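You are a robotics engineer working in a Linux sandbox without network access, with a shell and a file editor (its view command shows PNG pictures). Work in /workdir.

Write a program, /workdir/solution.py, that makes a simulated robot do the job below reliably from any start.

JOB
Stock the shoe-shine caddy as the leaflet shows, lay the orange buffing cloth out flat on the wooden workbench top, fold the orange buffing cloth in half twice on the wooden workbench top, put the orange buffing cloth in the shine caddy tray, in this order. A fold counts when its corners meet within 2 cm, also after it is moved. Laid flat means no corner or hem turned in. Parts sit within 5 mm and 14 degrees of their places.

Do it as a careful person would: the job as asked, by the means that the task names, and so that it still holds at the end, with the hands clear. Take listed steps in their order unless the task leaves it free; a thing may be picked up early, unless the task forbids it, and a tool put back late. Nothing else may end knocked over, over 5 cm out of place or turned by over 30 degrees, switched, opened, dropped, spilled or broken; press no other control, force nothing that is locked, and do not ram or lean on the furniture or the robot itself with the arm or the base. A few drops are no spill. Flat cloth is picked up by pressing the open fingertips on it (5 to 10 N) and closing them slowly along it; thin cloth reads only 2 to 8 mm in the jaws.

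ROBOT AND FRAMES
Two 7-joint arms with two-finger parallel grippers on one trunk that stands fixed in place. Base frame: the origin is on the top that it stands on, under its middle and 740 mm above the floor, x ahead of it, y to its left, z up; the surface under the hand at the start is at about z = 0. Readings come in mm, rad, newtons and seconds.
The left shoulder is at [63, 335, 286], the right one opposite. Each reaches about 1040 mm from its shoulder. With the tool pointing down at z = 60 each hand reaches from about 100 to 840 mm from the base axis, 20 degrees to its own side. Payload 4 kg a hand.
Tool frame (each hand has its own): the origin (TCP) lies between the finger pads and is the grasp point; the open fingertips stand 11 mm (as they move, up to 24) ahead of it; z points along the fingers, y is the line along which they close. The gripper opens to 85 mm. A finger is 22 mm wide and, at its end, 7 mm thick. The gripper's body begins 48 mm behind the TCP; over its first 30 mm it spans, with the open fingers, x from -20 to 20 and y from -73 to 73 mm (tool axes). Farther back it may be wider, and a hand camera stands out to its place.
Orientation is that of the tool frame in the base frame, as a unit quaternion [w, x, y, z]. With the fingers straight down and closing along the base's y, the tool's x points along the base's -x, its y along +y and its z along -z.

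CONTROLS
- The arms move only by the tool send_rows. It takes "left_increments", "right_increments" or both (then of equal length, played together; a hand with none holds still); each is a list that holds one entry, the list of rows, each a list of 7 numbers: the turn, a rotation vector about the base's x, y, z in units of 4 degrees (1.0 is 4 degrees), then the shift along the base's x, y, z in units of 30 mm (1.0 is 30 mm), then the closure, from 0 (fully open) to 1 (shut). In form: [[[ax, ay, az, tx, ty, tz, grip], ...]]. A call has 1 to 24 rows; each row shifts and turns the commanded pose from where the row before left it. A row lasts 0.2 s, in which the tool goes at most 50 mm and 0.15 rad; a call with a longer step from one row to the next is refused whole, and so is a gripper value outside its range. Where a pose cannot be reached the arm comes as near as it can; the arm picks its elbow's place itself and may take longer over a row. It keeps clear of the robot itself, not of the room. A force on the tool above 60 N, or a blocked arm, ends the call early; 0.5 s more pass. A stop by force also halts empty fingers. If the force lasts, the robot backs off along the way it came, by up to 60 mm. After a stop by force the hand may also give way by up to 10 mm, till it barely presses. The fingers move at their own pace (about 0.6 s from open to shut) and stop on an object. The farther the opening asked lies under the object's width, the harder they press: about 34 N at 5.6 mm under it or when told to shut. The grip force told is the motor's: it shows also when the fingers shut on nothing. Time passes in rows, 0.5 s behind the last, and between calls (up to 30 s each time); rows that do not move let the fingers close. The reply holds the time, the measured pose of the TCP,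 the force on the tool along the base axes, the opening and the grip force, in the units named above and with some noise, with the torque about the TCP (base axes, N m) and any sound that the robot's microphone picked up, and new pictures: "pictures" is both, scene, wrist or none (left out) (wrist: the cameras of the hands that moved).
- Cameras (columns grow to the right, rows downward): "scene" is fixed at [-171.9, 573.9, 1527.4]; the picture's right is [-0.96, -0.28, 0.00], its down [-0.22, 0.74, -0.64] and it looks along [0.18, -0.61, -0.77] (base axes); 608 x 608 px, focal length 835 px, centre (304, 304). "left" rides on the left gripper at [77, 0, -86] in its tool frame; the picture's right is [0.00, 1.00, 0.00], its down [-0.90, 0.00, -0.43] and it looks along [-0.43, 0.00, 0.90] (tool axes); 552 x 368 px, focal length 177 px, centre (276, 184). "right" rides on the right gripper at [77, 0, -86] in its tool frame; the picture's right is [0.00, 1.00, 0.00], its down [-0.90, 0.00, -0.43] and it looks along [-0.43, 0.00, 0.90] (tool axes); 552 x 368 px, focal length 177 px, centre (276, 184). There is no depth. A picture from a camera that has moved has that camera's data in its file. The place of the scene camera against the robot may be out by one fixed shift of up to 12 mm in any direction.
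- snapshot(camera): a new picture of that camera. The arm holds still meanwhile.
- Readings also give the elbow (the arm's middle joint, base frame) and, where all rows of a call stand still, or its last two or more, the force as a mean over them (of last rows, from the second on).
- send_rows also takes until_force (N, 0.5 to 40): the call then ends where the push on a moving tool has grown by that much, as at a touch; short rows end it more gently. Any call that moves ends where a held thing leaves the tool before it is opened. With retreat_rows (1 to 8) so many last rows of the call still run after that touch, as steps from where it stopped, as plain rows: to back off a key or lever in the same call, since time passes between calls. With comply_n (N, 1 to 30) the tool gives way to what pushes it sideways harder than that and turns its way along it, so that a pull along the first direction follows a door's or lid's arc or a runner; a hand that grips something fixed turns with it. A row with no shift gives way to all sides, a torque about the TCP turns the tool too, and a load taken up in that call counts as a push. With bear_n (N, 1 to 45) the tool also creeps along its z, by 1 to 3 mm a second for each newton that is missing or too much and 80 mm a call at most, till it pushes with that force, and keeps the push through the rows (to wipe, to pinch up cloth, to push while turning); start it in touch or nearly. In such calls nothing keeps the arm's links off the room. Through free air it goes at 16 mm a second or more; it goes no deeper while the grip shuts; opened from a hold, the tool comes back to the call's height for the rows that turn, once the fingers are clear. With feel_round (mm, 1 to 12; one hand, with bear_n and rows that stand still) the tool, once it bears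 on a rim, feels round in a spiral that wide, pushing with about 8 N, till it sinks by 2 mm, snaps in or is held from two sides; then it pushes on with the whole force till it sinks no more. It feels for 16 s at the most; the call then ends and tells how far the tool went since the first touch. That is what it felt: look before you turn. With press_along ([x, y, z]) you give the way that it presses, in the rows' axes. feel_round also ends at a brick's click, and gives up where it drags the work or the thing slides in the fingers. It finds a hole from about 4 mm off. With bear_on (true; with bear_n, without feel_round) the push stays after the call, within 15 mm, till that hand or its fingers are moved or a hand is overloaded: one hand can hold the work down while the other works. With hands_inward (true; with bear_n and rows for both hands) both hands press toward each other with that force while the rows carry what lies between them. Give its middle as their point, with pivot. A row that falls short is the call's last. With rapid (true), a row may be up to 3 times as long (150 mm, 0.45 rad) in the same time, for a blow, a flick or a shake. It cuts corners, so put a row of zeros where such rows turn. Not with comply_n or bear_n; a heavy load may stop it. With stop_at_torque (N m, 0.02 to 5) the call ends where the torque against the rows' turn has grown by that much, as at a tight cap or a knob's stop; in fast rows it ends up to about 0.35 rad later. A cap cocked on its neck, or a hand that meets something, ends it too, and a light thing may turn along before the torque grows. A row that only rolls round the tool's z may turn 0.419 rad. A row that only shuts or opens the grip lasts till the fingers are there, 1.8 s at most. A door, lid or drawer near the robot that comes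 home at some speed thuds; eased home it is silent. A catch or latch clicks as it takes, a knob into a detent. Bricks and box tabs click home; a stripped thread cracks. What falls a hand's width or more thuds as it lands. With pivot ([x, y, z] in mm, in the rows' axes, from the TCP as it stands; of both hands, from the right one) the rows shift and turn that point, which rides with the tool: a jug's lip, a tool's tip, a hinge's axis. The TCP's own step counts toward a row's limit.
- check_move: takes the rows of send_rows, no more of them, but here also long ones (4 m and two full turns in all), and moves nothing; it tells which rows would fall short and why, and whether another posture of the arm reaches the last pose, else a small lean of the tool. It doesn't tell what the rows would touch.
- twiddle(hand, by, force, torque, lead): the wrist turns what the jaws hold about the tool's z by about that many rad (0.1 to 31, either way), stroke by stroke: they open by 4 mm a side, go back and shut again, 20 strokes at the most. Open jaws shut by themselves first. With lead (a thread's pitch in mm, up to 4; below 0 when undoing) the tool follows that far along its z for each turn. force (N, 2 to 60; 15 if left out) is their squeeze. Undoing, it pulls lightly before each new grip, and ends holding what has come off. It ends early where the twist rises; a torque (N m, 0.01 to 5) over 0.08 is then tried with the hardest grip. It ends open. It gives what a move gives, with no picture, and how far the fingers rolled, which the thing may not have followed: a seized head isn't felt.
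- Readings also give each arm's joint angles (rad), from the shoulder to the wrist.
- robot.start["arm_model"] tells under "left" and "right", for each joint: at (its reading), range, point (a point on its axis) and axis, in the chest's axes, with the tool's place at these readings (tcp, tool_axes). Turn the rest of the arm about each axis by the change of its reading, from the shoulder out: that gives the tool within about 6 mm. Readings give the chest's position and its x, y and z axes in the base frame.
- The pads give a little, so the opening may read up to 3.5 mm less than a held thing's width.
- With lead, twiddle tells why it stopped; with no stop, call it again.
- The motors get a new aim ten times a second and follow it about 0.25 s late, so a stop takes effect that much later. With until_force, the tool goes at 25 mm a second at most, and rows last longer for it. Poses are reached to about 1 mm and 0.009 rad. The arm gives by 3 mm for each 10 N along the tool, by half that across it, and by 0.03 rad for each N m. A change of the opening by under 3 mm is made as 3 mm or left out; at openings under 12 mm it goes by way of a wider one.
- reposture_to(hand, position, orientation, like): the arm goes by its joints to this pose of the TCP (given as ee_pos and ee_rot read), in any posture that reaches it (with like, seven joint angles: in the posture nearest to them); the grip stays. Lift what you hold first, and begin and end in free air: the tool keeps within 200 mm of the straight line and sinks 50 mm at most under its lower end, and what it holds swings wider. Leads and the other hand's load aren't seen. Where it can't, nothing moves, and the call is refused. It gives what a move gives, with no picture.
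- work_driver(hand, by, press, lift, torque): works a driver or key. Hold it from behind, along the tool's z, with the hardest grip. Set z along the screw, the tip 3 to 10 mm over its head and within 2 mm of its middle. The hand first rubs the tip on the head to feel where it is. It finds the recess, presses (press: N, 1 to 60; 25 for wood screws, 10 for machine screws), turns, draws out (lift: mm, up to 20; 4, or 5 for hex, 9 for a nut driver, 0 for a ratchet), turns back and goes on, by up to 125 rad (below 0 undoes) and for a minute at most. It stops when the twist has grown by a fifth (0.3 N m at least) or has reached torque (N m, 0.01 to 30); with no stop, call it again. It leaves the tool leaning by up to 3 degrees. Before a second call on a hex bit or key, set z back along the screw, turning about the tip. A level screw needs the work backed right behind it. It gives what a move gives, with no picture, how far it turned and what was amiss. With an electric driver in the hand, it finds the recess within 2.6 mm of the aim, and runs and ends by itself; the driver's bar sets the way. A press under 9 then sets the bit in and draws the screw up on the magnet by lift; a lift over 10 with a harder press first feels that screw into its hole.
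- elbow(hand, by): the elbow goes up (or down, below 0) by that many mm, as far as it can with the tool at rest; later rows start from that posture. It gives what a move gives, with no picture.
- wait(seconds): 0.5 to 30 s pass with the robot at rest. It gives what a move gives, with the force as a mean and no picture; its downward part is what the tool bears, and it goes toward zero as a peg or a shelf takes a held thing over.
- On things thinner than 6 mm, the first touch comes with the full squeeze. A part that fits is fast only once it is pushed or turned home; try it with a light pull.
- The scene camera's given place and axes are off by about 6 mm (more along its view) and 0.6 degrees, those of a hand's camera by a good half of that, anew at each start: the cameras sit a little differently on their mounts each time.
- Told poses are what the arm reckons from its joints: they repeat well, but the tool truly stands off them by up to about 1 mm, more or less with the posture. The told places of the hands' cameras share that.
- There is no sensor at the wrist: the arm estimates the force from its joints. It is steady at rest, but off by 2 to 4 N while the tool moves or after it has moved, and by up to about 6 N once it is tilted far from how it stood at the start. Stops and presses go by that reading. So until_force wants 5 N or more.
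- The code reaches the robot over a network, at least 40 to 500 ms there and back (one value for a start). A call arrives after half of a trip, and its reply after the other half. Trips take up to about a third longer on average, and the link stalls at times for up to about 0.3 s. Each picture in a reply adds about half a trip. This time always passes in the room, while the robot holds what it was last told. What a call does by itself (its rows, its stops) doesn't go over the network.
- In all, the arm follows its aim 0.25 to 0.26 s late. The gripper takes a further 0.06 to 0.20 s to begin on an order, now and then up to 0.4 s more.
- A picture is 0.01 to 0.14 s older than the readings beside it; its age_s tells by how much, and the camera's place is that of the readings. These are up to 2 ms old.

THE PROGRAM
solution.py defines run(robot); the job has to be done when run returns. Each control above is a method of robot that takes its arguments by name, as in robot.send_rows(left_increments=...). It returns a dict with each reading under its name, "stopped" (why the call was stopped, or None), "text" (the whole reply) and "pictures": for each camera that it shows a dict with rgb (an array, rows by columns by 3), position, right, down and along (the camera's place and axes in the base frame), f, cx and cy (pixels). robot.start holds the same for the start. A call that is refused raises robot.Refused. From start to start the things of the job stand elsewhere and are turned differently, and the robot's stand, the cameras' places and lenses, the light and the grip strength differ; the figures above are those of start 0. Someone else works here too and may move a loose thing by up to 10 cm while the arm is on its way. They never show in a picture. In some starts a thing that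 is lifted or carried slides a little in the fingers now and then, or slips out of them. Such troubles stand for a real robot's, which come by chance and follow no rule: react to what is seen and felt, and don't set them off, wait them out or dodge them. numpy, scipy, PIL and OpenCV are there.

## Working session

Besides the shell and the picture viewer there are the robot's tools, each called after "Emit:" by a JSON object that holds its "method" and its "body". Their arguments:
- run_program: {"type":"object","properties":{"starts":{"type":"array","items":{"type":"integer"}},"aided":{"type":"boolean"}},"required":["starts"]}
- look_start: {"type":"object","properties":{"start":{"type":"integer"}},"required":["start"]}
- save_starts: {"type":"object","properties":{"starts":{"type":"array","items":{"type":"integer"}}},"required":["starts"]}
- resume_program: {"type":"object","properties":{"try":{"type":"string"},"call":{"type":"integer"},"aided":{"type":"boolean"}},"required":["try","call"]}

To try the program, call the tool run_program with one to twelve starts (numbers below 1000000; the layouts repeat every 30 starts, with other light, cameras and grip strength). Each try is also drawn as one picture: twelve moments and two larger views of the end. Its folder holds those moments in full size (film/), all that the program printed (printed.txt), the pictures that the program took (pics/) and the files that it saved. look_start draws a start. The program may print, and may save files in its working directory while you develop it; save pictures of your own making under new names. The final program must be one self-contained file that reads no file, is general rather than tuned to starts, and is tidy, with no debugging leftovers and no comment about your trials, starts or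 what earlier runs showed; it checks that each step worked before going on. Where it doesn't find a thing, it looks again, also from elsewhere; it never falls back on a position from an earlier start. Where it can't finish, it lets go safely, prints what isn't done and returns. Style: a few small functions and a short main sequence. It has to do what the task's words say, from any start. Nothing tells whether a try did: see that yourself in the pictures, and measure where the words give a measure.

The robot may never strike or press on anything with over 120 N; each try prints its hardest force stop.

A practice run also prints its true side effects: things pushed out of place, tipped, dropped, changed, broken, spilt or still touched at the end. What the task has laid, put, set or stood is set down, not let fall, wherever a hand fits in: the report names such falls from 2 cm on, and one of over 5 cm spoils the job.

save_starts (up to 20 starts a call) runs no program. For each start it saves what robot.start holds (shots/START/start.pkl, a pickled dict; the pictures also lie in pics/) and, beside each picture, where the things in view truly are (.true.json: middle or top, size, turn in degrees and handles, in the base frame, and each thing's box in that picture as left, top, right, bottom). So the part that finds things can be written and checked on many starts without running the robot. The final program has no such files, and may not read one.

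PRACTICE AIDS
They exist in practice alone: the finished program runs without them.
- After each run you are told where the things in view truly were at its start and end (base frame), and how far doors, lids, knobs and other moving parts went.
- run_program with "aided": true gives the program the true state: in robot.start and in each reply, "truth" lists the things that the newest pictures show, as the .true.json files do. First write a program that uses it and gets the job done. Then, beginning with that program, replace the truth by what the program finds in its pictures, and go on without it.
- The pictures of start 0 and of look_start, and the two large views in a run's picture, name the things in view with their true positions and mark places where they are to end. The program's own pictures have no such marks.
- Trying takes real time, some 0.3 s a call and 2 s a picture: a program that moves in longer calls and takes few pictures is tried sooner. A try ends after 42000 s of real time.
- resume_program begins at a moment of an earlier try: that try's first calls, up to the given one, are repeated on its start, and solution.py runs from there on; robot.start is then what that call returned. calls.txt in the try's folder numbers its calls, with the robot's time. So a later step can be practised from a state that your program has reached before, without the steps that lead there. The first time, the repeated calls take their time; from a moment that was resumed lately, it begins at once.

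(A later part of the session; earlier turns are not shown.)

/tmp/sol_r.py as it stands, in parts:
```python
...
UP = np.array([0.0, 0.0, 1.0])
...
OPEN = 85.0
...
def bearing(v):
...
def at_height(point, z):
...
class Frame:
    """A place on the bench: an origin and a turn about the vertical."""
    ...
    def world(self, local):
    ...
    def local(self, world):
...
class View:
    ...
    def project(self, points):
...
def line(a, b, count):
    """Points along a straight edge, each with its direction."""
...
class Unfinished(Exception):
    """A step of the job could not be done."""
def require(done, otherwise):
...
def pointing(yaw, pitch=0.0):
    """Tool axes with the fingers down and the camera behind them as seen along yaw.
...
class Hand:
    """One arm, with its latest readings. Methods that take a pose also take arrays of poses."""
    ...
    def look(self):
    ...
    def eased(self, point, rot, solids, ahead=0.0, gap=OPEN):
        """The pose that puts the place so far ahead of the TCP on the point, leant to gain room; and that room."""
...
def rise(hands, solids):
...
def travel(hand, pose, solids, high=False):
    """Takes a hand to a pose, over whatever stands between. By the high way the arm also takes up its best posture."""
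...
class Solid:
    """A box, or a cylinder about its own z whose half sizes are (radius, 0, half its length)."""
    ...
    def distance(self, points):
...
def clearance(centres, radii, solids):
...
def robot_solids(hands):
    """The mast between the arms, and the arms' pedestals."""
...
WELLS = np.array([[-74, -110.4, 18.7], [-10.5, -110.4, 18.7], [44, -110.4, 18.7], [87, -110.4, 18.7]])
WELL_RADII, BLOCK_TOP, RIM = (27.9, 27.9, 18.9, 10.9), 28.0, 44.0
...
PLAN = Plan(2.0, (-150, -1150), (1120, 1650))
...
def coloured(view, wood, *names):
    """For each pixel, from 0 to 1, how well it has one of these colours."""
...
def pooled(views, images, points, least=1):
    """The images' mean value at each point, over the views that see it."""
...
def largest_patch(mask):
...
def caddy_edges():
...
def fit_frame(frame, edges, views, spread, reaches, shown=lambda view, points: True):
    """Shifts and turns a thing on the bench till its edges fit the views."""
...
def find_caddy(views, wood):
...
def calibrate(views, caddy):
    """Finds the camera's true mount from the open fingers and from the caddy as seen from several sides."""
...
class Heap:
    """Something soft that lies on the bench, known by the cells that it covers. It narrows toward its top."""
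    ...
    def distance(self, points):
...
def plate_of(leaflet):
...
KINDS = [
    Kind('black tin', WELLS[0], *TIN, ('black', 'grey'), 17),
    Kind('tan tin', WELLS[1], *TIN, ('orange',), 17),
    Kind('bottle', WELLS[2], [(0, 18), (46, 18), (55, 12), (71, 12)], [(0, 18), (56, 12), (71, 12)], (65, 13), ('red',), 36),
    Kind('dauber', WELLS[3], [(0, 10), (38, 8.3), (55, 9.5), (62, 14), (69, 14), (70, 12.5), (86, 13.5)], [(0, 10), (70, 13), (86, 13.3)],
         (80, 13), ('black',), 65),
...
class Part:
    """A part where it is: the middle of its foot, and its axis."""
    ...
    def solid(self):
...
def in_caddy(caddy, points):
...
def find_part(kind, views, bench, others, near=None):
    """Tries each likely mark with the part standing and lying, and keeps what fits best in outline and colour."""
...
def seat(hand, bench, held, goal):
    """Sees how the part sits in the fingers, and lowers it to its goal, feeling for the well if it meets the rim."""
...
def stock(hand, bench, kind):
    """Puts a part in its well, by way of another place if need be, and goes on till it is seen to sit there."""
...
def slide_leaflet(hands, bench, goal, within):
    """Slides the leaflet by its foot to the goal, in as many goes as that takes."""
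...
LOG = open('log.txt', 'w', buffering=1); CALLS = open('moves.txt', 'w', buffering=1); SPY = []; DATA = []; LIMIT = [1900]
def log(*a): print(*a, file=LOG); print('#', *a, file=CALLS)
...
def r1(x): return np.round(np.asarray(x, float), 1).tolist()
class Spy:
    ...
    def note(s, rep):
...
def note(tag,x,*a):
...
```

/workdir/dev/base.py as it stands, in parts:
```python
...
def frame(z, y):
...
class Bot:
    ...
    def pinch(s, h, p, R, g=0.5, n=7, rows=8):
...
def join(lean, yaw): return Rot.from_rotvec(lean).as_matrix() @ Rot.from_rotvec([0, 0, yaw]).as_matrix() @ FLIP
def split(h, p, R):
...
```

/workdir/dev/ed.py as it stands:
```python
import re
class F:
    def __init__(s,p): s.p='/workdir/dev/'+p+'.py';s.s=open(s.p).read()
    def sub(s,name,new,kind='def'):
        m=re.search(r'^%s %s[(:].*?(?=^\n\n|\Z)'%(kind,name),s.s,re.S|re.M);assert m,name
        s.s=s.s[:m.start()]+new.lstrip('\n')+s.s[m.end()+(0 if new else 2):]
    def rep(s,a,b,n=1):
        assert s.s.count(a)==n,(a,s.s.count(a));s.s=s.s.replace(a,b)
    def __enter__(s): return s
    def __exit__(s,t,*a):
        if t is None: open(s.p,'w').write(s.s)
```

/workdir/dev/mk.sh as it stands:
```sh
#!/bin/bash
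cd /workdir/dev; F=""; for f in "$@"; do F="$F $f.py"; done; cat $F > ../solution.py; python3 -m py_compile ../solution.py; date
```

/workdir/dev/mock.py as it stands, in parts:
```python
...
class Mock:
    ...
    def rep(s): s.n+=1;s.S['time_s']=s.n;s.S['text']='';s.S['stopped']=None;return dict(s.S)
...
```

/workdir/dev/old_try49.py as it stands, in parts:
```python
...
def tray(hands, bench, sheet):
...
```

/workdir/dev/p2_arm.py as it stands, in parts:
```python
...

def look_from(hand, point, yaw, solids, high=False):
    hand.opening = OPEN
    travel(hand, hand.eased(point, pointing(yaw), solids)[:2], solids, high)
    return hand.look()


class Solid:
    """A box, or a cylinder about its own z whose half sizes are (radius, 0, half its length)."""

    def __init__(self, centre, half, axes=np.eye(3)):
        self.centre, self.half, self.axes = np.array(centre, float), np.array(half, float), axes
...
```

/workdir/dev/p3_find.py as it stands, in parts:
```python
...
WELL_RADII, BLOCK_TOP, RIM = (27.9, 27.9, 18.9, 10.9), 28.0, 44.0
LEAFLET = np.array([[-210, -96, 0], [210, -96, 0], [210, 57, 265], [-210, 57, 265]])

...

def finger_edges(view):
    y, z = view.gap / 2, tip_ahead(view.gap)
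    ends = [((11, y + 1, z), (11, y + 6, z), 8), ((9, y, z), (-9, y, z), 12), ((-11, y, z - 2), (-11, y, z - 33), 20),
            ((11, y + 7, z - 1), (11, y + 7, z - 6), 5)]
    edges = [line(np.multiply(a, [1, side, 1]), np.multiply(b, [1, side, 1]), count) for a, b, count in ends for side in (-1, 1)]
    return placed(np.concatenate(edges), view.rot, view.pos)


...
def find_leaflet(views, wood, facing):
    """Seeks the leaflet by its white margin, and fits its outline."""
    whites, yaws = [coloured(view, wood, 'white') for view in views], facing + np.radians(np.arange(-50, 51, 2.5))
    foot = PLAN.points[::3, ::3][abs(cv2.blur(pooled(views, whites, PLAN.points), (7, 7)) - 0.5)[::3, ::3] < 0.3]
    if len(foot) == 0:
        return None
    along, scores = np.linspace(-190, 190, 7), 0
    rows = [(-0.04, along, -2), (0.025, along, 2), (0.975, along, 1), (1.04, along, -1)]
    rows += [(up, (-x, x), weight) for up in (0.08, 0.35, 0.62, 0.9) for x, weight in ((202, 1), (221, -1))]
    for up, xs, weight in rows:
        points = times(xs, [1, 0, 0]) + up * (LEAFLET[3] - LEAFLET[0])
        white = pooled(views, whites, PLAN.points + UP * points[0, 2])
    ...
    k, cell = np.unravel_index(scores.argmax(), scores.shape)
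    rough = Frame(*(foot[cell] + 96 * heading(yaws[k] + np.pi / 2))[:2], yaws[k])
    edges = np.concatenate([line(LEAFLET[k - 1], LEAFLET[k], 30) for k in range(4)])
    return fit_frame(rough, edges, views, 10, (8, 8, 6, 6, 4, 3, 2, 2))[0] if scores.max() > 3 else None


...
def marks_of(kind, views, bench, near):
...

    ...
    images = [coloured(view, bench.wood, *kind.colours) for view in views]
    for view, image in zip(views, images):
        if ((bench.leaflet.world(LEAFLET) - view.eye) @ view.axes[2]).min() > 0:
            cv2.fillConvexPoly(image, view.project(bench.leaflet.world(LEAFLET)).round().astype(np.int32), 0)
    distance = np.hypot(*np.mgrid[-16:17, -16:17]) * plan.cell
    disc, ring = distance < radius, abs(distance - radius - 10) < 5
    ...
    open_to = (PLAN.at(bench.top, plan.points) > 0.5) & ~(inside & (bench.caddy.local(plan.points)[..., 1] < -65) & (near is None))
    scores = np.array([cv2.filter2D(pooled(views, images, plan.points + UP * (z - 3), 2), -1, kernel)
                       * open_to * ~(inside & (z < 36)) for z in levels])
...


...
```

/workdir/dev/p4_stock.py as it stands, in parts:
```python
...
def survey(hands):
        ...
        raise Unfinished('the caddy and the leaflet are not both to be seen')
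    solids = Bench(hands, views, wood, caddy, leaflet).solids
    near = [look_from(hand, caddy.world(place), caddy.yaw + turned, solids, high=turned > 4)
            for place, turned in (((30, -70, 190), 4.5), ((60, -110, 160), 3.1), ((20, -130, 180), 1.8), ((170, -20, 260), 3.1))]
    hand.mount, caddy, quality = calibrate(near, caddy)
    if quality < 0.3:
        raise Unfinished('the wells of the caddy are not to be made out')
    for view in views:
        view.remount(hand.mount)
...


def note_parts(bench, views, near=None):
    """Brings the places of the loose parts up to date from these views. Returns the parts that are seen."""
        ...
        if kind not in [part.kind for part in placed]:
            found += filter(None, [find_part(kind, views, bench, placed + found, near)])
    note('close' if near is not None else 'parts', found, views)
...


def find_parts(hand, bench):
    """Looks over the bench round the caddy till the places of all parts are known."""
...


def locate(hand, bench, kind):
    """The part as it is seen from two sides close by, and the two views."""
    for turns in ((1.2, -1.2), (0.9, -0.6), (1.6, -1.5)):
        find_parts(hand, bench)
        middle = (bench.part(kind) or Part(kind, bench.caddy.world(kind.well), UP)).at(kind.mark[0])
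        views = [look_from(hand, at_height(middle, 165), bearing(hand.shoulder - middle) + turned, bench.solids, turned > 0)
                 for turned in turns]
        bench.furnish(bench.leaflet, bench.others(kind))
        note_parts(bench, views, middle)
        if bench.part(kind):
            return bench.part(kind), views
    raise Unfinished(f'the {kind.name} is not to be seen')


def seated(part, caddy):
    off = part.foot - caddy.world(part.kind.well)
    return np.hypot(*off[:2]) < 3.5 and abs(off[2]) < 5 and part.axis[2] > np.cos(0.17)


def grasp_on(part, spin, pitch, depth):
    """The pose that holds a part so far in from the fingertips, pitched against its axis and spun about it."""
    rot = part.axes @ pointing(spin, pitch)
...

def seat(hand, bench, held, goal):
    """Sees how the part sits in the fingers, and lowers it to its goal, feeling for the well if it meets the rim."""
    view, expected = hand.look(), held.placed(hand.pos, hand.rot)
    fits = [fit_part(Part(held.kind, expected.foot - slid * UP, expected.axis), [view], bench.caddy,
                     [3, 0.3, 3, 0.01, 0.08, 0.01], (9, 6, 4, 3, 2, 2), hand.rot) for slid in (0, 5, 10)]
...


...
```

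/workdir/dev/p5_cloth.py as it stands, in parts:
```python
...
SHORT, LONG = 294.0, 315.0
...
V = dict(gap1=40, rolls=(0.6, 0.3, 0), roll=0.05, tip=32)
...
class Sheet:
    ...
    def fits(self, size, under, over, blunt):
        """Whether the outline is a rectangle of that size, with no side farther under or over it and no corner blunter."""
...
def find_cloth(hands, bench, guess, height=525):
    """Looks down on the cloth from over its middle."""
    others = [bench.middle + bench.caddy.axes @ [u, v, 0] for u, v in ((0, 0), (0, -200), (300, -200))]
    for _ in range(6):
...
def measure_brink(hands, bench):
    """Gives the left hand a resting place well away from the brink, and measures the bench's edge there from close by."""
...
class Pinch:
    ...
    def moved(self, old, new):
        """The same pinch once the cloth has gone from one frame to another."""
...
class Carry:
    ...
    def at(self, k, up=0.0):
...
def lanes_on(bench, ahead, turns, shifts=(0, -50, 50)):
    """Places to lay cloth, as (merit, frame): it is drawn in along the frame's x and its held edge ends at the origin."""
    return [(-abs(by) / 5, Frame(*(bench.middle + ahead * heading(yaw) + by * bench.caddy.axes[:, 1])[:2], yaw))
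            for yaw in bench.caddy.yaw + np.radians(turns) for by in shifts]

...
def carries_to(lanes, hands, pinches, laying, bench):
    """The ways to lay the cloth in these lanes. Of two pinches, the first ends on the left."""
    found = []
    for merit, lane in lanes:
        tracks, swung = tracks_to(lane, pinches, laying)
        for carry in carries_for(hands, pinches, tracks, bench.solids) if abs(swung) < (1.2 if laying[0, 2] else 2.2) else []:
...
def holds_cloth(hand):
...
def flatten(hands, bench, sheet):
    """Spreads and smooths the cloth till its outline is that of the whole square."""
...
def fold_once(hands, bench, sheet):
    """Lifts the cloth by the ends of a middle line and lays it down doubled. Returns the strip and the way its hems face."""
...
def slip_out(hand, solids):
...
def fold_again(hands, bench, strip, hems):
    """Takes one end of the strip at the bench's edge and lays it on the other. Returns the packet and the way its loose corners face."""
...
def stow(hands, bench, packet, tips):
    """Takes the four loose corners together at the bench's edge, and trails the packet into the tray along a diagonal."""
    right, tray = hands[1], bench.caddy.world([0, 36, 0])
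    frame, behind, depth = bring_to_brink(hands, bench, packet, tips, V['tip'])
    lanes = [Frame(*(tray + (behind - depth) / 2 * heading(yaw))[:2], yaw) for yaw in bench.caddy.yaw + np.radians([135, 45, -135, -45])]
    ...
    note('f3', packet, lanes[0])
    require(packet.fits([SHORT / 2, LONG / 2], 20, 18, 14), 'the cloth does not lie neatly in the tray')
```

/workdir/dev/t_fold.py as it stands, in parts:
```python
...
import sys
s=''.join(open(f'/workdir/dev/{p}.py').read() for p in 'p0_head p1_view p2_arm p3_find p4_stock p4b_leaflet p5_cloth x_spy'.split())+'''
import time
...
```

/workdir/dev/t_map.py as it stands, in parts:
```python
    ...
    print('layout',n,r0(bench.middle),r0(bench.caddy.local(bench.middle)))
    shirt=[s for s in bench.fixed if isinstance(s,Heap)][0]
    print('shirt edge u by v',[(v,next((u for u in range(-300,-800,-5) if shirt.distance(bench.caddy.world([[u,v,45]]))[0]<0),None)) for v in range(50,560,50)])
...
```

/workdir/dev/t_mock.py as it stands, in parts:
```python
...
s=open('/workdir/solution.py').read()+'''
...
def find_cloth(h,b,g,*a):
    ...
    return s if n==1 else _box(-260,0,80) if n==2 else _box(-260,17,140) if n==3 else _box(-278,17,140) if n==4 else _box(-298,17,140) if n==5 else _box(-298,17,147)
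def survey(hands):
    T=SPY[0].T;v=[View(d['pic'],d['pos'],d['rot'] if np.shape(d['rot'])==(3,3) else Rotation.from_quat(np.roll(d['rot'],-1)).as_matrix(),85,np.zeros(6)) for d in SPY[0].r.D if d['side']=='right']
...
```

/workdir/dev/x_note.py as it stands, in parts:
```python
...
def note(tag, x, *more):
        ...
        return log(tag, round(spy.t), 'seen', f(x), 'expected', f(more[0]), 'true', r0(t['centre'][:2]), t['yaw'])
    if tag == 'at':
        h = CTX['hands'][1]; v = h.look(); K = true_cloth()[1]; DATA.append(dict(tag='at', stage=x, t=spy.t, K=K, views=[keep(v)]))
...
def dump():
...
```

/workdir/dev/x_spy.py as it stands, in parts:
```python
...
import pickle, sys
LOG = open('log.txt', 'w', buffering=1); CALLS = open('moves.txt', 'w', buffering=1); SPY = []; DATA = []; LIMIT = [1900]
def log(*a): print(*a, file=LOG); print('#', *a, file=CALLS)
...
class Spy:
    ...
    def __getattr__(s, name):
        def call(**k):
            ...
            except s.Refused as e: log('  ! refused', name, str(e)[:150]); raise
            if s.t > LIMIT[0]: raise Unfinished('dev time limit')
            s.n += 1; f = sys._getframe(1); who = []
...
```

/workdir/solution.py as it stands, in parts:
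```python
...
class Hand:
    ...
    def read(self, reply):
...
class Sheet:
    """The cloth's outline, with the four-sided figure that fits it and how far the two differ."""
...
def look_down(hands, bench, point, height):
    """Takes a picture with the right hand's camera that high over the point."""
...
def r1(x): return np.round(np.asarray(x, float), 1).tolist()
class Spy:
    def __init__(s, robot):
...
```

```bash
cd /workdir/dev; python3 - <<'EOF'
from ed import F
with F('p3_find') as f:
    f.sub('Bench', '''
def block(frame, u, v, top):
    return Solid(frame.world([np.mean(u), np.mean(v), 0]), [np.ptp(u) / 2, np.ptp(v) / 2, top], frame.axes)


class Bench:
    """What stands on the bench, as solids to keep clear of, and the middle of the room between the caddy and the shirt.

    Its frame is that in which the caddy is first seen, with y toward the wall.
    """

    def __init__(self, hands, views, wood, caddy, leaflet):
        bare = np.max([view.at(coloured(view, wood, 'wood'), PLAN.points) for view in views], axis=0) > 0.6
        bare = largest_patch(ndimage.binary_opening(bare, iterations=4))
        blue = pooled(views, [coloured(view, wood, 'blue') for view in views], PLAN.points) > 0.3
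        (start, near, _), (end, wall, _) = np.percentile(caddy.local(PLAN.points[bare]), [0.05, 99.95], axis=0)
        start = min(start, caddy.local(hands[0].shoulder)[0] - 45)
        self.wood, self.frame, self.caddy = wood, caddy, caddy
        self.top = block(caddy, (start, end), (near, wall), 9).distance(PLAN.points) < 0
        shirt = Heap(largest_patch(ndimage.binary_opening(blue & self.top & ~bare, iterations=3)))
        beyond = [((-2000, 2000), (wall, 2000)), ((min(end, 530) + 20, 2000), (-2000, 2000)),
                  ((-2000, 2000), (-2000, near - 480)), ((-2000, start - 45), (wall - 300, 2000))]
        board = block(caddy, (-120, 230), (-155, 155), 12)
        self.fixed = robot_solids(hands) + [shirt, board] + [block(caddy, u, v, 2000) for u, v in beyond]
        strips = caddy.world([[(u, v, 50) for v in np.arange(wall - 470, wall - 100, 10)] for u in range(-120, -600, -5)])
        width = 5 * len(list(takewhile(lambda strip: shirt.distance(strip).min() > 0, strips)))
        self.middle = caddy.world([-120 - max(width, 360) / 2, wall - 290, 0])
        self.furnish(leaflet, [])
        self.find_brink(near)

    def find_brink(self, near):
        """Finds where the widest free way leads to the bench's front edge; the brink's x points off the bench."""
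        ways = self.frame.world([[(u, v, 5) for v in np.arange(near, near + 400, 20)] for u in range(-150, -500, -4)])
        self.brink = Frame(*ways[clearance(ways, 0, self.fixed).argmax(), 0, :2], self.frame.yaw - np.pi / 2)
        self.top |= np.linalg.norm(PLAN.points - self.brink.origin, axis=-1) < 120

    def part(self, kind):
        return next((part for part in self.parts if part.kind is kind), None)

    def others(self, kind):
        return [part for part in self.parts if part.kind is not kind]

    def furnish(self, leaflet, parts):
        self.leaflet, self.parts = leaflet, parts
        self.steady = self.fixed + [block(self.caddy, *extent) for extent in CADDY]
        self.standing = self.steady + [plate_of(leaflet)]
        self.solids = self.standing + [part.solid() for part in parts]
''', 'class')
    f.rep("LEAFLET = np.array(", """CADDY = [((-112, 112), (-146, -70), BLOCK_TOP), ((-112, 112), (-74.7, -67.7), RIM), ((-112, 112), (139, 146), RIM),
         ((-112, -105), (-74, 146), RIM), ((105, 112), (-74, 146), RIM)]
TRAY = np.array([0, 36, 18.0])
LEAFLET = np.array(""")
    f.rep('''    for view, image in zip(views, images):
        if ((bench.leaflet.world(LEAFLET) - view.eye) @ view.axes[2]).min() > 0:
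            cv2.fillConvexPoly(image, view.project(bench.leaflet.world(LEAFLET)).round().astype(np.int32), 0)
''', '''    margin = bench.leaflet.world(leaflet_edges()[:, 0])
    for view, image in zip(views, images):
        ahead = margin[(margin - view.eye) @ view.axes[2] > 20]
        if len(ahead):
            cv2.fillConvexPoly(image, cv2.convexHull(view.project(ahead).round().astype(np.int32)), 0)
''')
    f.rep('''    edges = np.concatenate([line(LEAFLET[k - 1], LEAFLET[k], 30) for k in range(4)])
    return fit_frame(rough, edges, views''', '''    return fit_frame(rough, leaflet_edges(), views''')
    f.rep("def finger_edges(", '''def leaflet_edges():
    return np.concatenate([line(LEAFLET[k - 1], LEAFLET[k], 30) for k in range(4)])


def finger_edges(''')
    f.rep("    scores = np.array([cv2.filter2D(", "    open_to &= (abs(bench.leaflet.local(plan.points)[..., :2]) > [210, 96]).any(-1)\n    scores = np.array([cv2.filter2D(")
with F('p2_arm') as f:
    f.sub('look_from', '''
def look_from(hand, point, yaw, solids, high=False):
    """Takes a picture from the point, or from as much higher as it takes to have room."""
    hand.opening = OPEN
    for up in (0, 40, 80, 140, 220):
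        pos, rot, room = hand.eased(point + UP * up, pointing(yaw), solids)
        if room > 4 and travel(hand, (pos, rot), solids, high):
            break
    return hand.look()
''')
with F('p4_stock') as f:
    f.rep('''    solids = Bench(hands, views, wood, caddy, leaflet).solids
    near = [look_from(hand, caddy.world(place), caddy.yaw + turned, solids, high=turned > 4)
            for place, turned in (((30, -70, 190), 4.5), ((60, -110, 160), 3.1), ((20, -130, 180), 1.8), ((170, -20, 260), 3.1))]
    hand.mount, caddy, quality = calibrate(near, caddy)
    if quality < 0.3:
        raise Unfinished('the wells of the caddy are not to be made out')
''', '''    hand.mount, caddy, quality = calibrate(caddy_views(hand, caddy, Bench(hands, views, wood, caddy, leaflet).solids), caddy)
    require(quality > 0.3, 'the wells of the caddy are not to be made out')
''')
    f.rep("def survey(", '''def caddy_views(hand, caddy, solids):
    return [look_from(hand, caddy.world(place), caddy.yaw + turned, solids, high=turned > 4)
            for place, turned in (((30, -70, 190), 4.5), ((60, -110, 160), 3.1), ((20, -130, 180), 1.8), ((170, -20, 260), 3.1))]


def survey(''')
    f.rep("def note_parts(bench, views, near=None):", '''def look_for_caddy(hand, bench):
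    """Brings the place of the caddy, and of the parts in it, up to date if it has been moved."""
    old = bench.caddy
    views = [look_from(hand, old.world([u, 40, 380]), old.yaw + turned, bench.solids, high=True) for u, turned in ((0, 4.5), (120, 3.3))]
    caddy, quality = fit_frame(old, caddy_edges(), views, 3, (3, 2, 2))
    note('caddy', caddy, old, quality)
    if quality < 0.3 or np.linalg.norm(caddy.world(WELLS) - old.world(WELLS), axis=1).max() > 2.5:
        caddy = find_caddy(views, bench.wood) or caddy
        bench.caddy, quality = fit_frame(caddy, caddy_edges(), caddy_views(hand, caddy, bench.solids), 4, (5, 4, 3, 2, 2, 1.5))
        note('caddy', bench.caddy, old, quality)
        require(quality > 0.25, 'the caddy is not to be seen')
        bench.furnish(bench.leaflet, [Part(part.kind, bench.caddy.world(old.local(part.foot)), part.axis)
                                      if in_caddy(old, part.foot) else part for part in bench.parts])


def note_parts(bench, views, near=None, mistaken=()):''')
    f.rep("find_part(kind, views, bench, placed + found, near)", "find_part(kind, views, bench, [*placed, *found, *mistaken], near)")
    f.sub('find_parts', '''
def find_parts(hand, bench, mistaken):
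    """Looks over the bench round the caddy till the places of all parts are known."""
    for place in ((190, 0), (60, 20), (330, 60), (200, 200), (-180, 120)):
        if len(bench.parts) < len(KINDS):
            views = [look_from(hand, bench.frame.world([*np.add(place, (u, v)), 320]), bench.frame.yaw + np.pi - v / 300,
                               bench.solids, high=v > 0) for u, v in ((0, 70), (-70, -15), (0, -100))]
            note_parts(bench, views, mistaken=mistaken)
''')
    f.sub('locate', '''
def locate(hand, bench, kind):
    """The part as it is seen from two sides close by, and the two views.

    It is sought where it was last seen, then in its well, and then wherever a new search seems to show it.
    """
    mistaken = []
    for count, turns in enumerate(((1.2, -1.2), (0.9, -0.6), (1.6, -1.5)) * 3):
        if count % 2 == 0:
            find_parts(hand, bench, mistaken)
        guess = bench.part(kind) or Part(kind, bench.caddy.world(kind.well), UP)
        middle = guess.at(kind.mark[0])
        views = [look_from(hand, at_height(middle, 165), bearing(hand.shoulder - middle) + turned, bench.solids, turned > 0)
                 for turned in turns]
        bench.furnish(bench.leaflet, bench.others(kind))
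        note_parts(bench, views, middle)
        if bench.part(kind):
            return bench.part(kind), views
        mistaken += [guess] if count > 1 else []
    raise Unfinished(f'the {kind.name} is not to be seen')
''')
    f.rep('''            seat(hand, bench, held, goal)
            bench.furnish(bench.leaflet, others + [goal])
''', '''            seat(hand, bench, held, goal)
        if held:
            bench.furnish(bench.leaflet, others + [Part(kind, at_height(hand.pos, goal.foot[2]), goal.axis)])
''')
    f.s += '''

def stock_caddy(hand, bench):
    """Puts each part in its well, and then makes sure of them all."""
    for kind in KINDS:
        with suppress(Unfinished):
            stock(hand, bench, kind)
    look_for_caddy(hand, bench)
    for kind in KINDS:
        stock(hand, bench, kind)
    rise([hand], bench.solids)
'''
with F('p4b_leaflet') as f:
    f.s = f.s.replace('bench.fixed', 'bench.steady').replace('bench.caddy.yaw', 'bench.frame.yaw')
with F('p5_cloth') as f:
    f.rep("bench.middle + bench.caddy.axes @", "bench.middle + bench.frame.axes @"); f.rep("by * bench.caddy.axes", "by * bench.frame.axes"); f.rep("for yaw in bench.caddy.yaw + np.radians(turns)", "for yaw in bench.frame.yaw + np.radians(turns)")
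    f.rep('''    found = []
    for merit, lane in lanes:
        tracks''', '''    found = []
    for merit, lane in lanes if all(bench.brink.local(pinch.point)[0] < -30 for pinch in pinches) else []:
        tracks''')
    f.rep("    right, tray = hands[1], bench.caddy.world([0, 36, 0])\n", "    look_for_caddy(hands[1], bench)\n    right, tray = hands[1], bench.caddy.world(TRAY)\n")
    f.rep("""    require(packet.fits([SHORT / 2, LONG / 2], 20, 18, 14), 'the cloth does not lie neatly in the tray')""",
          """    inside = abs(bench.caddy.local(packet.ring) - TRAY)[:, :2].max() < 108
    require(inside and packet.fits([SHORT / 2, LONG / 2], 24, 18, 14), 'the cloth does not lie neatly in the tray')""")
with F('x_note') as f:
    f.rep("    if tag == 'at':", """    if tag == 'caddy':
        t = spy.T['wooden shine caddy']; return log(tag, round(spy.t), r1(x.world(WELLS[[0, 3]]) - more[0].world(WELLS[[0, 3]])), round(more[1], 2), r1(x.origin[:2] - t['centre'][:2]))
    if tag == 'at':""")
with F('x_spy') as f:
    f.rep("raise Unfinished('dev time limit')", "raise RuntimeError('dev time limit')"); f.rep("LIMIT = [1900]", "LIMIT = [2300]")
EOF
cat > p6_main.py <<'EOF'


# ---------------------------------------------------------------- the job

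def let_go(hands, bench):
    """Sets down cloth that is still in hand, and lifts the hands clear."""
    for hand in hands:
        if holds_cloth(hand) and hand.pos[2] > 120:
            down = pointing(bearing(hand.shoulder - bench.middle))
            travel(hand, hand.eased(at_height(bench.middle, 50), down, bench.solids)[:2], bench.solids, high=True)
        if hand.opening < 16:
            slip_out(hand, bench.solids)
    rise(hands, bench.solids)


def put_cloth_away(hands, bench):
    """Lays the cloth flat, folds it twice and stows it; after a step that fails, it begins again."""
    measure_brink(hands, bench)
    for _ in range(7):
        try:
            sheet = flatten(hands, bench, find_cloth(hands, bench, bench.middle + 220 * bench.brink.axes[:, 0]))
            strip, hems = fold_once(hands, bench, sheet)
            packet, tips = fold_again(hands, bench, strip, hems)
            return stow(hands, bench, packet, tips)
        except Unfinished as trouble:
            print(f'{trouble}: beginning again with the cloth')
            let_go(hands, bench)
    raise Unfinished('the cloth is not folded and in the tray')


def run(robot):
    hands = [Hand(robot, side) for side in ('left', 'right')]
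    try:
        bench = survey(hands)
        stock_caddy(hands[1], bench)
        place = bench.leaflet
        try:
            slide_leaflet(hands, bench, Frame(*bench.frame.world([170, 345, 0])[:2], bench.frame.yaw), 50)
            put_cloth_away(hands, bench)
        finally:
            slide_leaflet(hands, bench, place, 20)
        print('The caddy is stocked, and the folded cloth lies in its tray.')
    except (Unfinished, robot.Refused) as trouble:
        print(f'Not done: {trouble}.')
EOF
cat > x_all.py <<'EOF'

_run, _survey = run, survey
def survey(hands): b = _survey(hands); CTX.update(hands=hands, bench=b, rng=np.random.default_rng(abs(int(b.leaflet.origin @ [10, 70, 0])))); return b
def choose(*a): return a[CTX['rng'].integers(len(a))]
def vary(): V.update(rolls=choose((0.6, 0.3, 0), (0.3, 0)))
def print(*a, file=None): __builtins__['print'](*a, file=file or LOG) if isinstance(__builtins__, dict) else __builtins__.print(*a, file=file or LOG)
def run(robot):
    import traceback
    try: _run(Spy(robot))
    except Exception as e: log('TIME' if 'dev time' in str(e) else traceback.format_exc()[-700:])
    log('end', SPY[0].t); dump()
EOF
echo 'cd /workdir/dev; ./mk.sh p0_head p1_view p2_arm p3_find p4_stock p4b_leaflet p5_cloth p6_main x_spy x_note x_all' > mka.sh; bash mka.sh; cat t_mock.py; cat mock.py | cut -c1-220
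```

```text
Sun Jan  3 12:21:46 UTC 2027
# smoke test with a scripted cloth: python3 dev/t_mock.py START
import sys
s=open('/workdir/solution.py').read()+'''
_find=find_cloth;_n=[0];_L=[None];_lay=lay_down
def lay_down(c,*a):
    _L[0]=c.lane;return _lay(c,*a)
def _box(a,b,w):
    C=_L[0].world([[a,-w,3],[b,-w,3],[b,w,3],[a,w,3]]); SPY[0].r.T['orange buffing cloth']['own_corners']=[C[0].tolist()]*4;SPY[0].T['orange buffing cloth']['own_corners']=[C[0].tolist()]*4
    return Sheet(np.concatenate([np.linspace(C[k-1],C[k],120,endpoint=False) for k in range(4)]))
def find_cloth(h,b,g,*a):
    import time;_L[0]=_L[0] or Frame(*b.caddy.world([-370,140,0])[:2],b.caddy.yaw+1.5);s=_box(-150,0,80);_n[0]+=1;n=_n[0];print(n,STAGE,round(time.process_time()),end='; ')
    if n>11: raise Unfinished('end')
    if STAGE[0]=='f1': return _box(-135,15,150)
    if STAGE[0] in('f2','f3'): return _box(-125,20,72)
    return s if n==1 else _box(-260,0,80) if n==2 else _box(-260,17,140) if n==3 else _box(-278,17,140) if n==4 else _box(-298,17,140) if n==5 else _box(-298,17,147)
def survey(hands):
    T=SPY[0].T;v=[View(d['pic'],d['pos'],d['rot'] if np.shape(d['rot'])==(3,3) else Rotation.from_quat(np.roll(d['rot'],-1)).as_matrix(),85,np.zeros(6)) for d in SPY[0].r.D if d['side']=='right']
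    F=lambda t:Frame(*t['centre'][:2],np.radians(t['yaw']))
    return Bench(hands,v,wood_tone(v),F(T['wooden shine caddy']),F(T['caddy leaflet']))
STOCK=0;_vf=vary_folds
def vary_folds(): _vf(); V['fold2']='MC'[int(sys.argv[1])%2]
_lf=look_for_leaflet
def look_for_leaflet(h,b,g): b.furnish(g,b.parts)
'''
open('/tmp/sol_t%s.py'%sys.argv[1],'w').write(s)
exec(open('/workdir/dev/mock.py').read().replace('/workdir/solution.py','/tmp/sol_t%s.py'%sys.argv[1]).replace('/tmp/mock','/tmp/mock'+sys.argv[1]))
print('\n'.join(l[:110] for l in open('log.txt').read().split('\n')))
# smoke test: kinematic robot, pictures = stored picture warped over the bench plane
import sys,os,pickle,runpy,time,numpy as np,cv2
from scipy.spatial.transform import Rotation as Rot
sys.path.insert(0,'/workdir/dev');from rect import load
class Mock:
    class Refused(Exception):pass
    def __init__(s,n):
        s.start=pickle.load(open(f'/workdir/shots/{n}/start.pkl','rb'));s.D,s.T=load(n);s.start['truth']=list(s.T.values());s.S=dict(s.start);s.n=0
        s.cam={}
        for h in('left','right'):
            P=s.start['pictures'][h];R=s.rot(h);s.cam[h]={k:R.T@(P[k]-(np.array(s.S[h+'_ee_pos']) if k=='position' else 0)) for k in('position','right','down','along')}
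    def rot(s,h): return Rot.from_quat(np.roll(s.S[h+'_ee_rot'],-1)).as_matrix()
    def rep(s): s.n+=1;s.S['time_s']=s.n;s.S['text']='';s.S['stopped']=None;return dict(s.S)
    def send_rows(s,**k):
        for h in('left','right'):
            if h+'_increments' not in k: continue
            rows=k[h+'_increments'][0];assert 1<=len(rows)<=24
            import json;json.dumps(k)
            for r in rows:
                r=np.array(r);assert np.linalg.norm(r[3:6])*30<=50*(3 if k.get('rapid') else 1) and np.radians(np.linalg.norm(r[:3])*4)<=.15*(3 if k.get('rapid') else 1) and 0<=r[6]<=1,r
                s.S[h+'_ee_pos']=list(s.S[h+'_ee_pos']+r[3:6]*30);s.S[h+'_ee_rot']=list(np.roll(Rot.from_matrix(Rot.from_rotvec(np.radians(r[:3]*4)).as_matrix()@s.rot(h)).as_quat(),1))
                s.S[h+'_finger_gap']=max(85*(1-r[6]),float(os.environ.get('GAP',3)))
        return s.rep()
    def reposture_to(s,hand,position,orientation,like):
        import json;json.dumps([position,orientation,like])
        s.S[hand+'_ee_pos']=position;s.S[hand+'_ee_rot']=orientation;return s.rep()
    def elbow(s,hand,by): return s.rep()
    def wait(s,seconds): return s.rep()
    def check_move(s,**k): return {'text':'','stopped':None}
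    def snapshot(s,camera):
        R=s.rot(camera);P=dict(s.start['pictures'][camera])
        for k,v in s.cam[camera].items(): P[k]=R@v+(np.array(s.S[camera+'_ee_pos']) if k=='position' else 0)
        d=min((d for d in s.D if d['side']==camera),key=lambda d:np.linalg.norm(d['pic']['position']-P['position']))['pic']
        I,J=np.meshgrid(np.arange(552),np.arange(368));ray=((I-275.5)/P['f'])[...,None]*P['right']+((J-183.5)/P['f'])[...,None]*P['down']+P['along']
        X=P['position']+ray*(-P['position'][2]/np.minimum(ray[...,2:],-1e-3))-d['position'];w=np.maximum(X@d['along'],1)
        P['rgb']=cv2.remap(d['rgb'],(275.5+d['f']*(X@d['right'])/w).astype('f4'),(183.5+d['f']*(X@d['down'])/w).astype('f4'),1,borderMode=cv2.BORDER_REPLICATE)
        return {'pictures':{camera:P},'text':'taken','stopped':None,'truth':list(s.T.values())}
os.makedirs('/tmp/mock',exist_ok=True);os.chdir('/tmp/mock');t=time.time()
m=Mock(int(sys.argv[1]));runpy.run_path('/workdir/solution.py')['run'](m);print('calls',m.n,'cpu',round(time.time()-t))
```

```bash
cd /workdir/dev; python3 - <<'EOF'
from ed import F
with F('p4_stock') as f:
    f.rep('''        if held:
            bench.furnish(bench.leaflet, others + [Part(kind, at_height(hand.pos, goal.foot[2]), goal.axis)])
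''', '''            bench.furnish(bench.leaflet, others + [goal])
        elif held:
            bench.furnish(bench.leaflet, others + [Part(kind, at_height(hand.pos, 12), UP)])
''')
EOF
cat > t_all.py <<'EOF'
# whole-run smoke test of solution.py with an ideal cloth: python3 t_all.py N [stock]
import sys
s=open('/workdir/solution.py').read()+'''
import time,os,sys
C={'n':0}
def _rect(F,a,b,w): C['K']=F.world([[a,-w,3],[b,-w,3],[b,w,3],[a,w,3]])
_lay,_slide,_take,_stock=lay_down,slide,take_by_faces,stock
def lay_down(c,*a):
    r=_lay(c,*a); C['n']+=1; n=C['n']
    if hasattr(c,'size'): _rect(c.lane,14-c.size[0],14,c.size[1]/2*(0.8 if not C.get('bad') else 1)); C['bad']=1
    else: _rect(c.lane,*((-260,0,80) if n==1 else (-270,17,138) if n==2 else (-298,17,147)))
    return r
def slide(c):
    R=_slide(c); (h,(p,r)),=c.poses.items(); t=p+16*r[...,2]; C['K']=(C['K']-t[1]*[1,1,0])@R.T+t[-1]*[1,1,0]; return R
def take_by_faces(h,*a): _rect(C['b'].brink,-269,-124,77); return _take(h,*a)
def find_cloth(h,b,g,height=525):
    C['b']=b; look_down(h,b,g,height)
    if 'K' not in C: _rect(Frame(*b.caddy.world([-370,140,0])[:2],b.caddy.yaw+1.5),-150,0,80)
    if g[2]==18: _rect(Frame(*g[:2],b.caddy.yaw),-75,75,75)
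    K=C['K']; return Sheet(np.concatenate([np.linspace(K[k-1],K[k],120,endpoint=False) for k in range(4)]))
def look_for_leaflet(h,b,g): b.furnish(g,b.parts)
def stock(h,b,k):
    if len(sys.argv)>2 and not C.get('st'):
        C['st']=1; os.environ['GAP']='53'
        try: _stock(h,b,k)
        finally: os.environ['GAP']='3'
    b.furnish(b.leaflet,[Part(k,b.caddy.world(k.well),UP) for k in KINDS])
'''
n=sys.argv[1]; open(f'/tmp/sol_t{n}.py','w').write(s)
exec(open('/workdir/dev/mock.py').read().replace('/workdir/solution.py',f'/tmp/sol_t{n}.py').replace('/tmp/mock','/tmp/mock'+n))
if 'class Spy' in s: print('\n'.join(l[:80] for l in open('log.txt').read().split('\n') if not l.startswith(('  wipe','  at','near','close','held',' plan','  down'))))
EOF
bash mka.sh; python3 t_all.py 1 stock > /tmp/o1 2>&1 & python3 t_all.py 2 > /tmp/o2 2>&1; wait; cat /tmp/o1; tail -5 /tmp/o2
```

```text
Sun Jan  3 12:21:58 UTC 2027
calls 345 cpu 108
parts 22 ('bla', [3.4, 5.0, 19.7], 17, 0) ('bot', [0.2, 7.6, 30.5], 4, 0) ('dau'
parts 27 ('bla', [-2.4, -0.6, 0.4], 32, 0) ('tan', [-4.7, -7.6, -6.2], 25, 0) ('
caddy 97 [[-2.8, 1.0, -0.0], [-4.3, 1.0, -0.0]] 0.36 [-3.7, -0.8]
caddy 103 [[-0.9, 1.1, 0.0], [-0.8, 1.1, 0.0]] 0.61 [-1.1, 0.4]
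brink [-369.0, -202.4, 0.0] [1.0]
  carry t123 r lane [-328, 453] 90 m 63 gaps [3.0]
1 d t135 share 0.45 | open 0.23 top 70 [92, 154, 104, 103] 
  carry t141 lr lane [-329, 423] 90 m 383 s 2.7 False gaps [3.0, 3.0]
2 s t156 share 0.86 sides [287, 276, 287, 276] blunt [0, 0, 0, 0] rag 0 | open 0
3 w t169 share 0.86 sides [287, 276, 287, 276] blunt [0, 0, 0, 0] rag 0 | open 0
4 t t178 share 0.86 sides [287, 276, 287, 276] blunt [0, 0, 0, 0] rag 0 | open 0
  carry t184 rl lane [-329, 163] -90 m 419 s 2.9 False gaps [3.0, 3.0]
5 s t199 share 1.00 sides [315, 294, 315, 294] blunt [0, 0, 0, 0] rag 0 | open 0
  carry t205 lr lane [-394, 330] 150 m 149 0.3 gaps [3.0, 3.0]
6 f1 t214 share 0.40 sides [235, 157, 235, 157] blunt [0, 0, 0, 0] rag 0 | open 
the corners of the first fold do not meet: beginning again with the cloth
  carry t221 rl lane [-329, 163] -90 m 351 s 2.4 False gaps [3.0, 3.0]
7 s t236 share 1.00 sides [315, 294, 315, 294] blunt [0, 0, 0, 0] rag 0 | open 0
  carry t242 lr lane [-394, 330] 150 m 149 0.3 gaps [3.0, 3.0]
8 f1 t251 share 0.50 sides [294, 157, 294, 157] blunt [0, 0, 0, 0] rag 0 | open 
9 slid t260 share 0.50 sides [294, 157, 294, 157] blunt [0, 0, 0, 0] rag 0 | ope
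10 slid t274 share 0.50 sides [294, 157, 294, 157] blunt [0, 0, 0, 0] rag 0 | op
11 f2 t283 share 0.24 sides [145, 154, 145, 154] blunt [0, 0, 0, 0] rag 0 | open
caddy 289 [[-3.5, 0.0, -0.0], [-4.0, 0.0, -0.0]] 0.37 [-4.8, 0.0]
caddy 295 [[0.0, -0.0, 0.0], [-0.0, -0.0, 0.0]] 0.61 [-1.1, 0.3]
12 slid t306 share 0.24 sides [154, 145, 154, 145] blunt [0, 0, 0, 0] rag 0 | op
13 slid t320 share 0.24 sides [154, 145, 154, 145] blunt [0, 0, 0, 0] rag 0 | op
14 f3 t334 share 0.24 sides [150, 150, 150, 150] blunt [0, 0, 0, 0] rag 0 | open
The caddy is stocked, and the folded cloth lies in its tray.
end 345

13 slid t231 share 0.24 sides [145, 154, 145, 154] blunt [0, 0, 0, 0] rag 0 | op
14 f3 t246 share 0.24 sides [150, 150, 150, 150] blunt [0, 0, 0, 0] rag 0 | open
The caddy is stocked, and the folded cloth lies in its tray.
end 257
```

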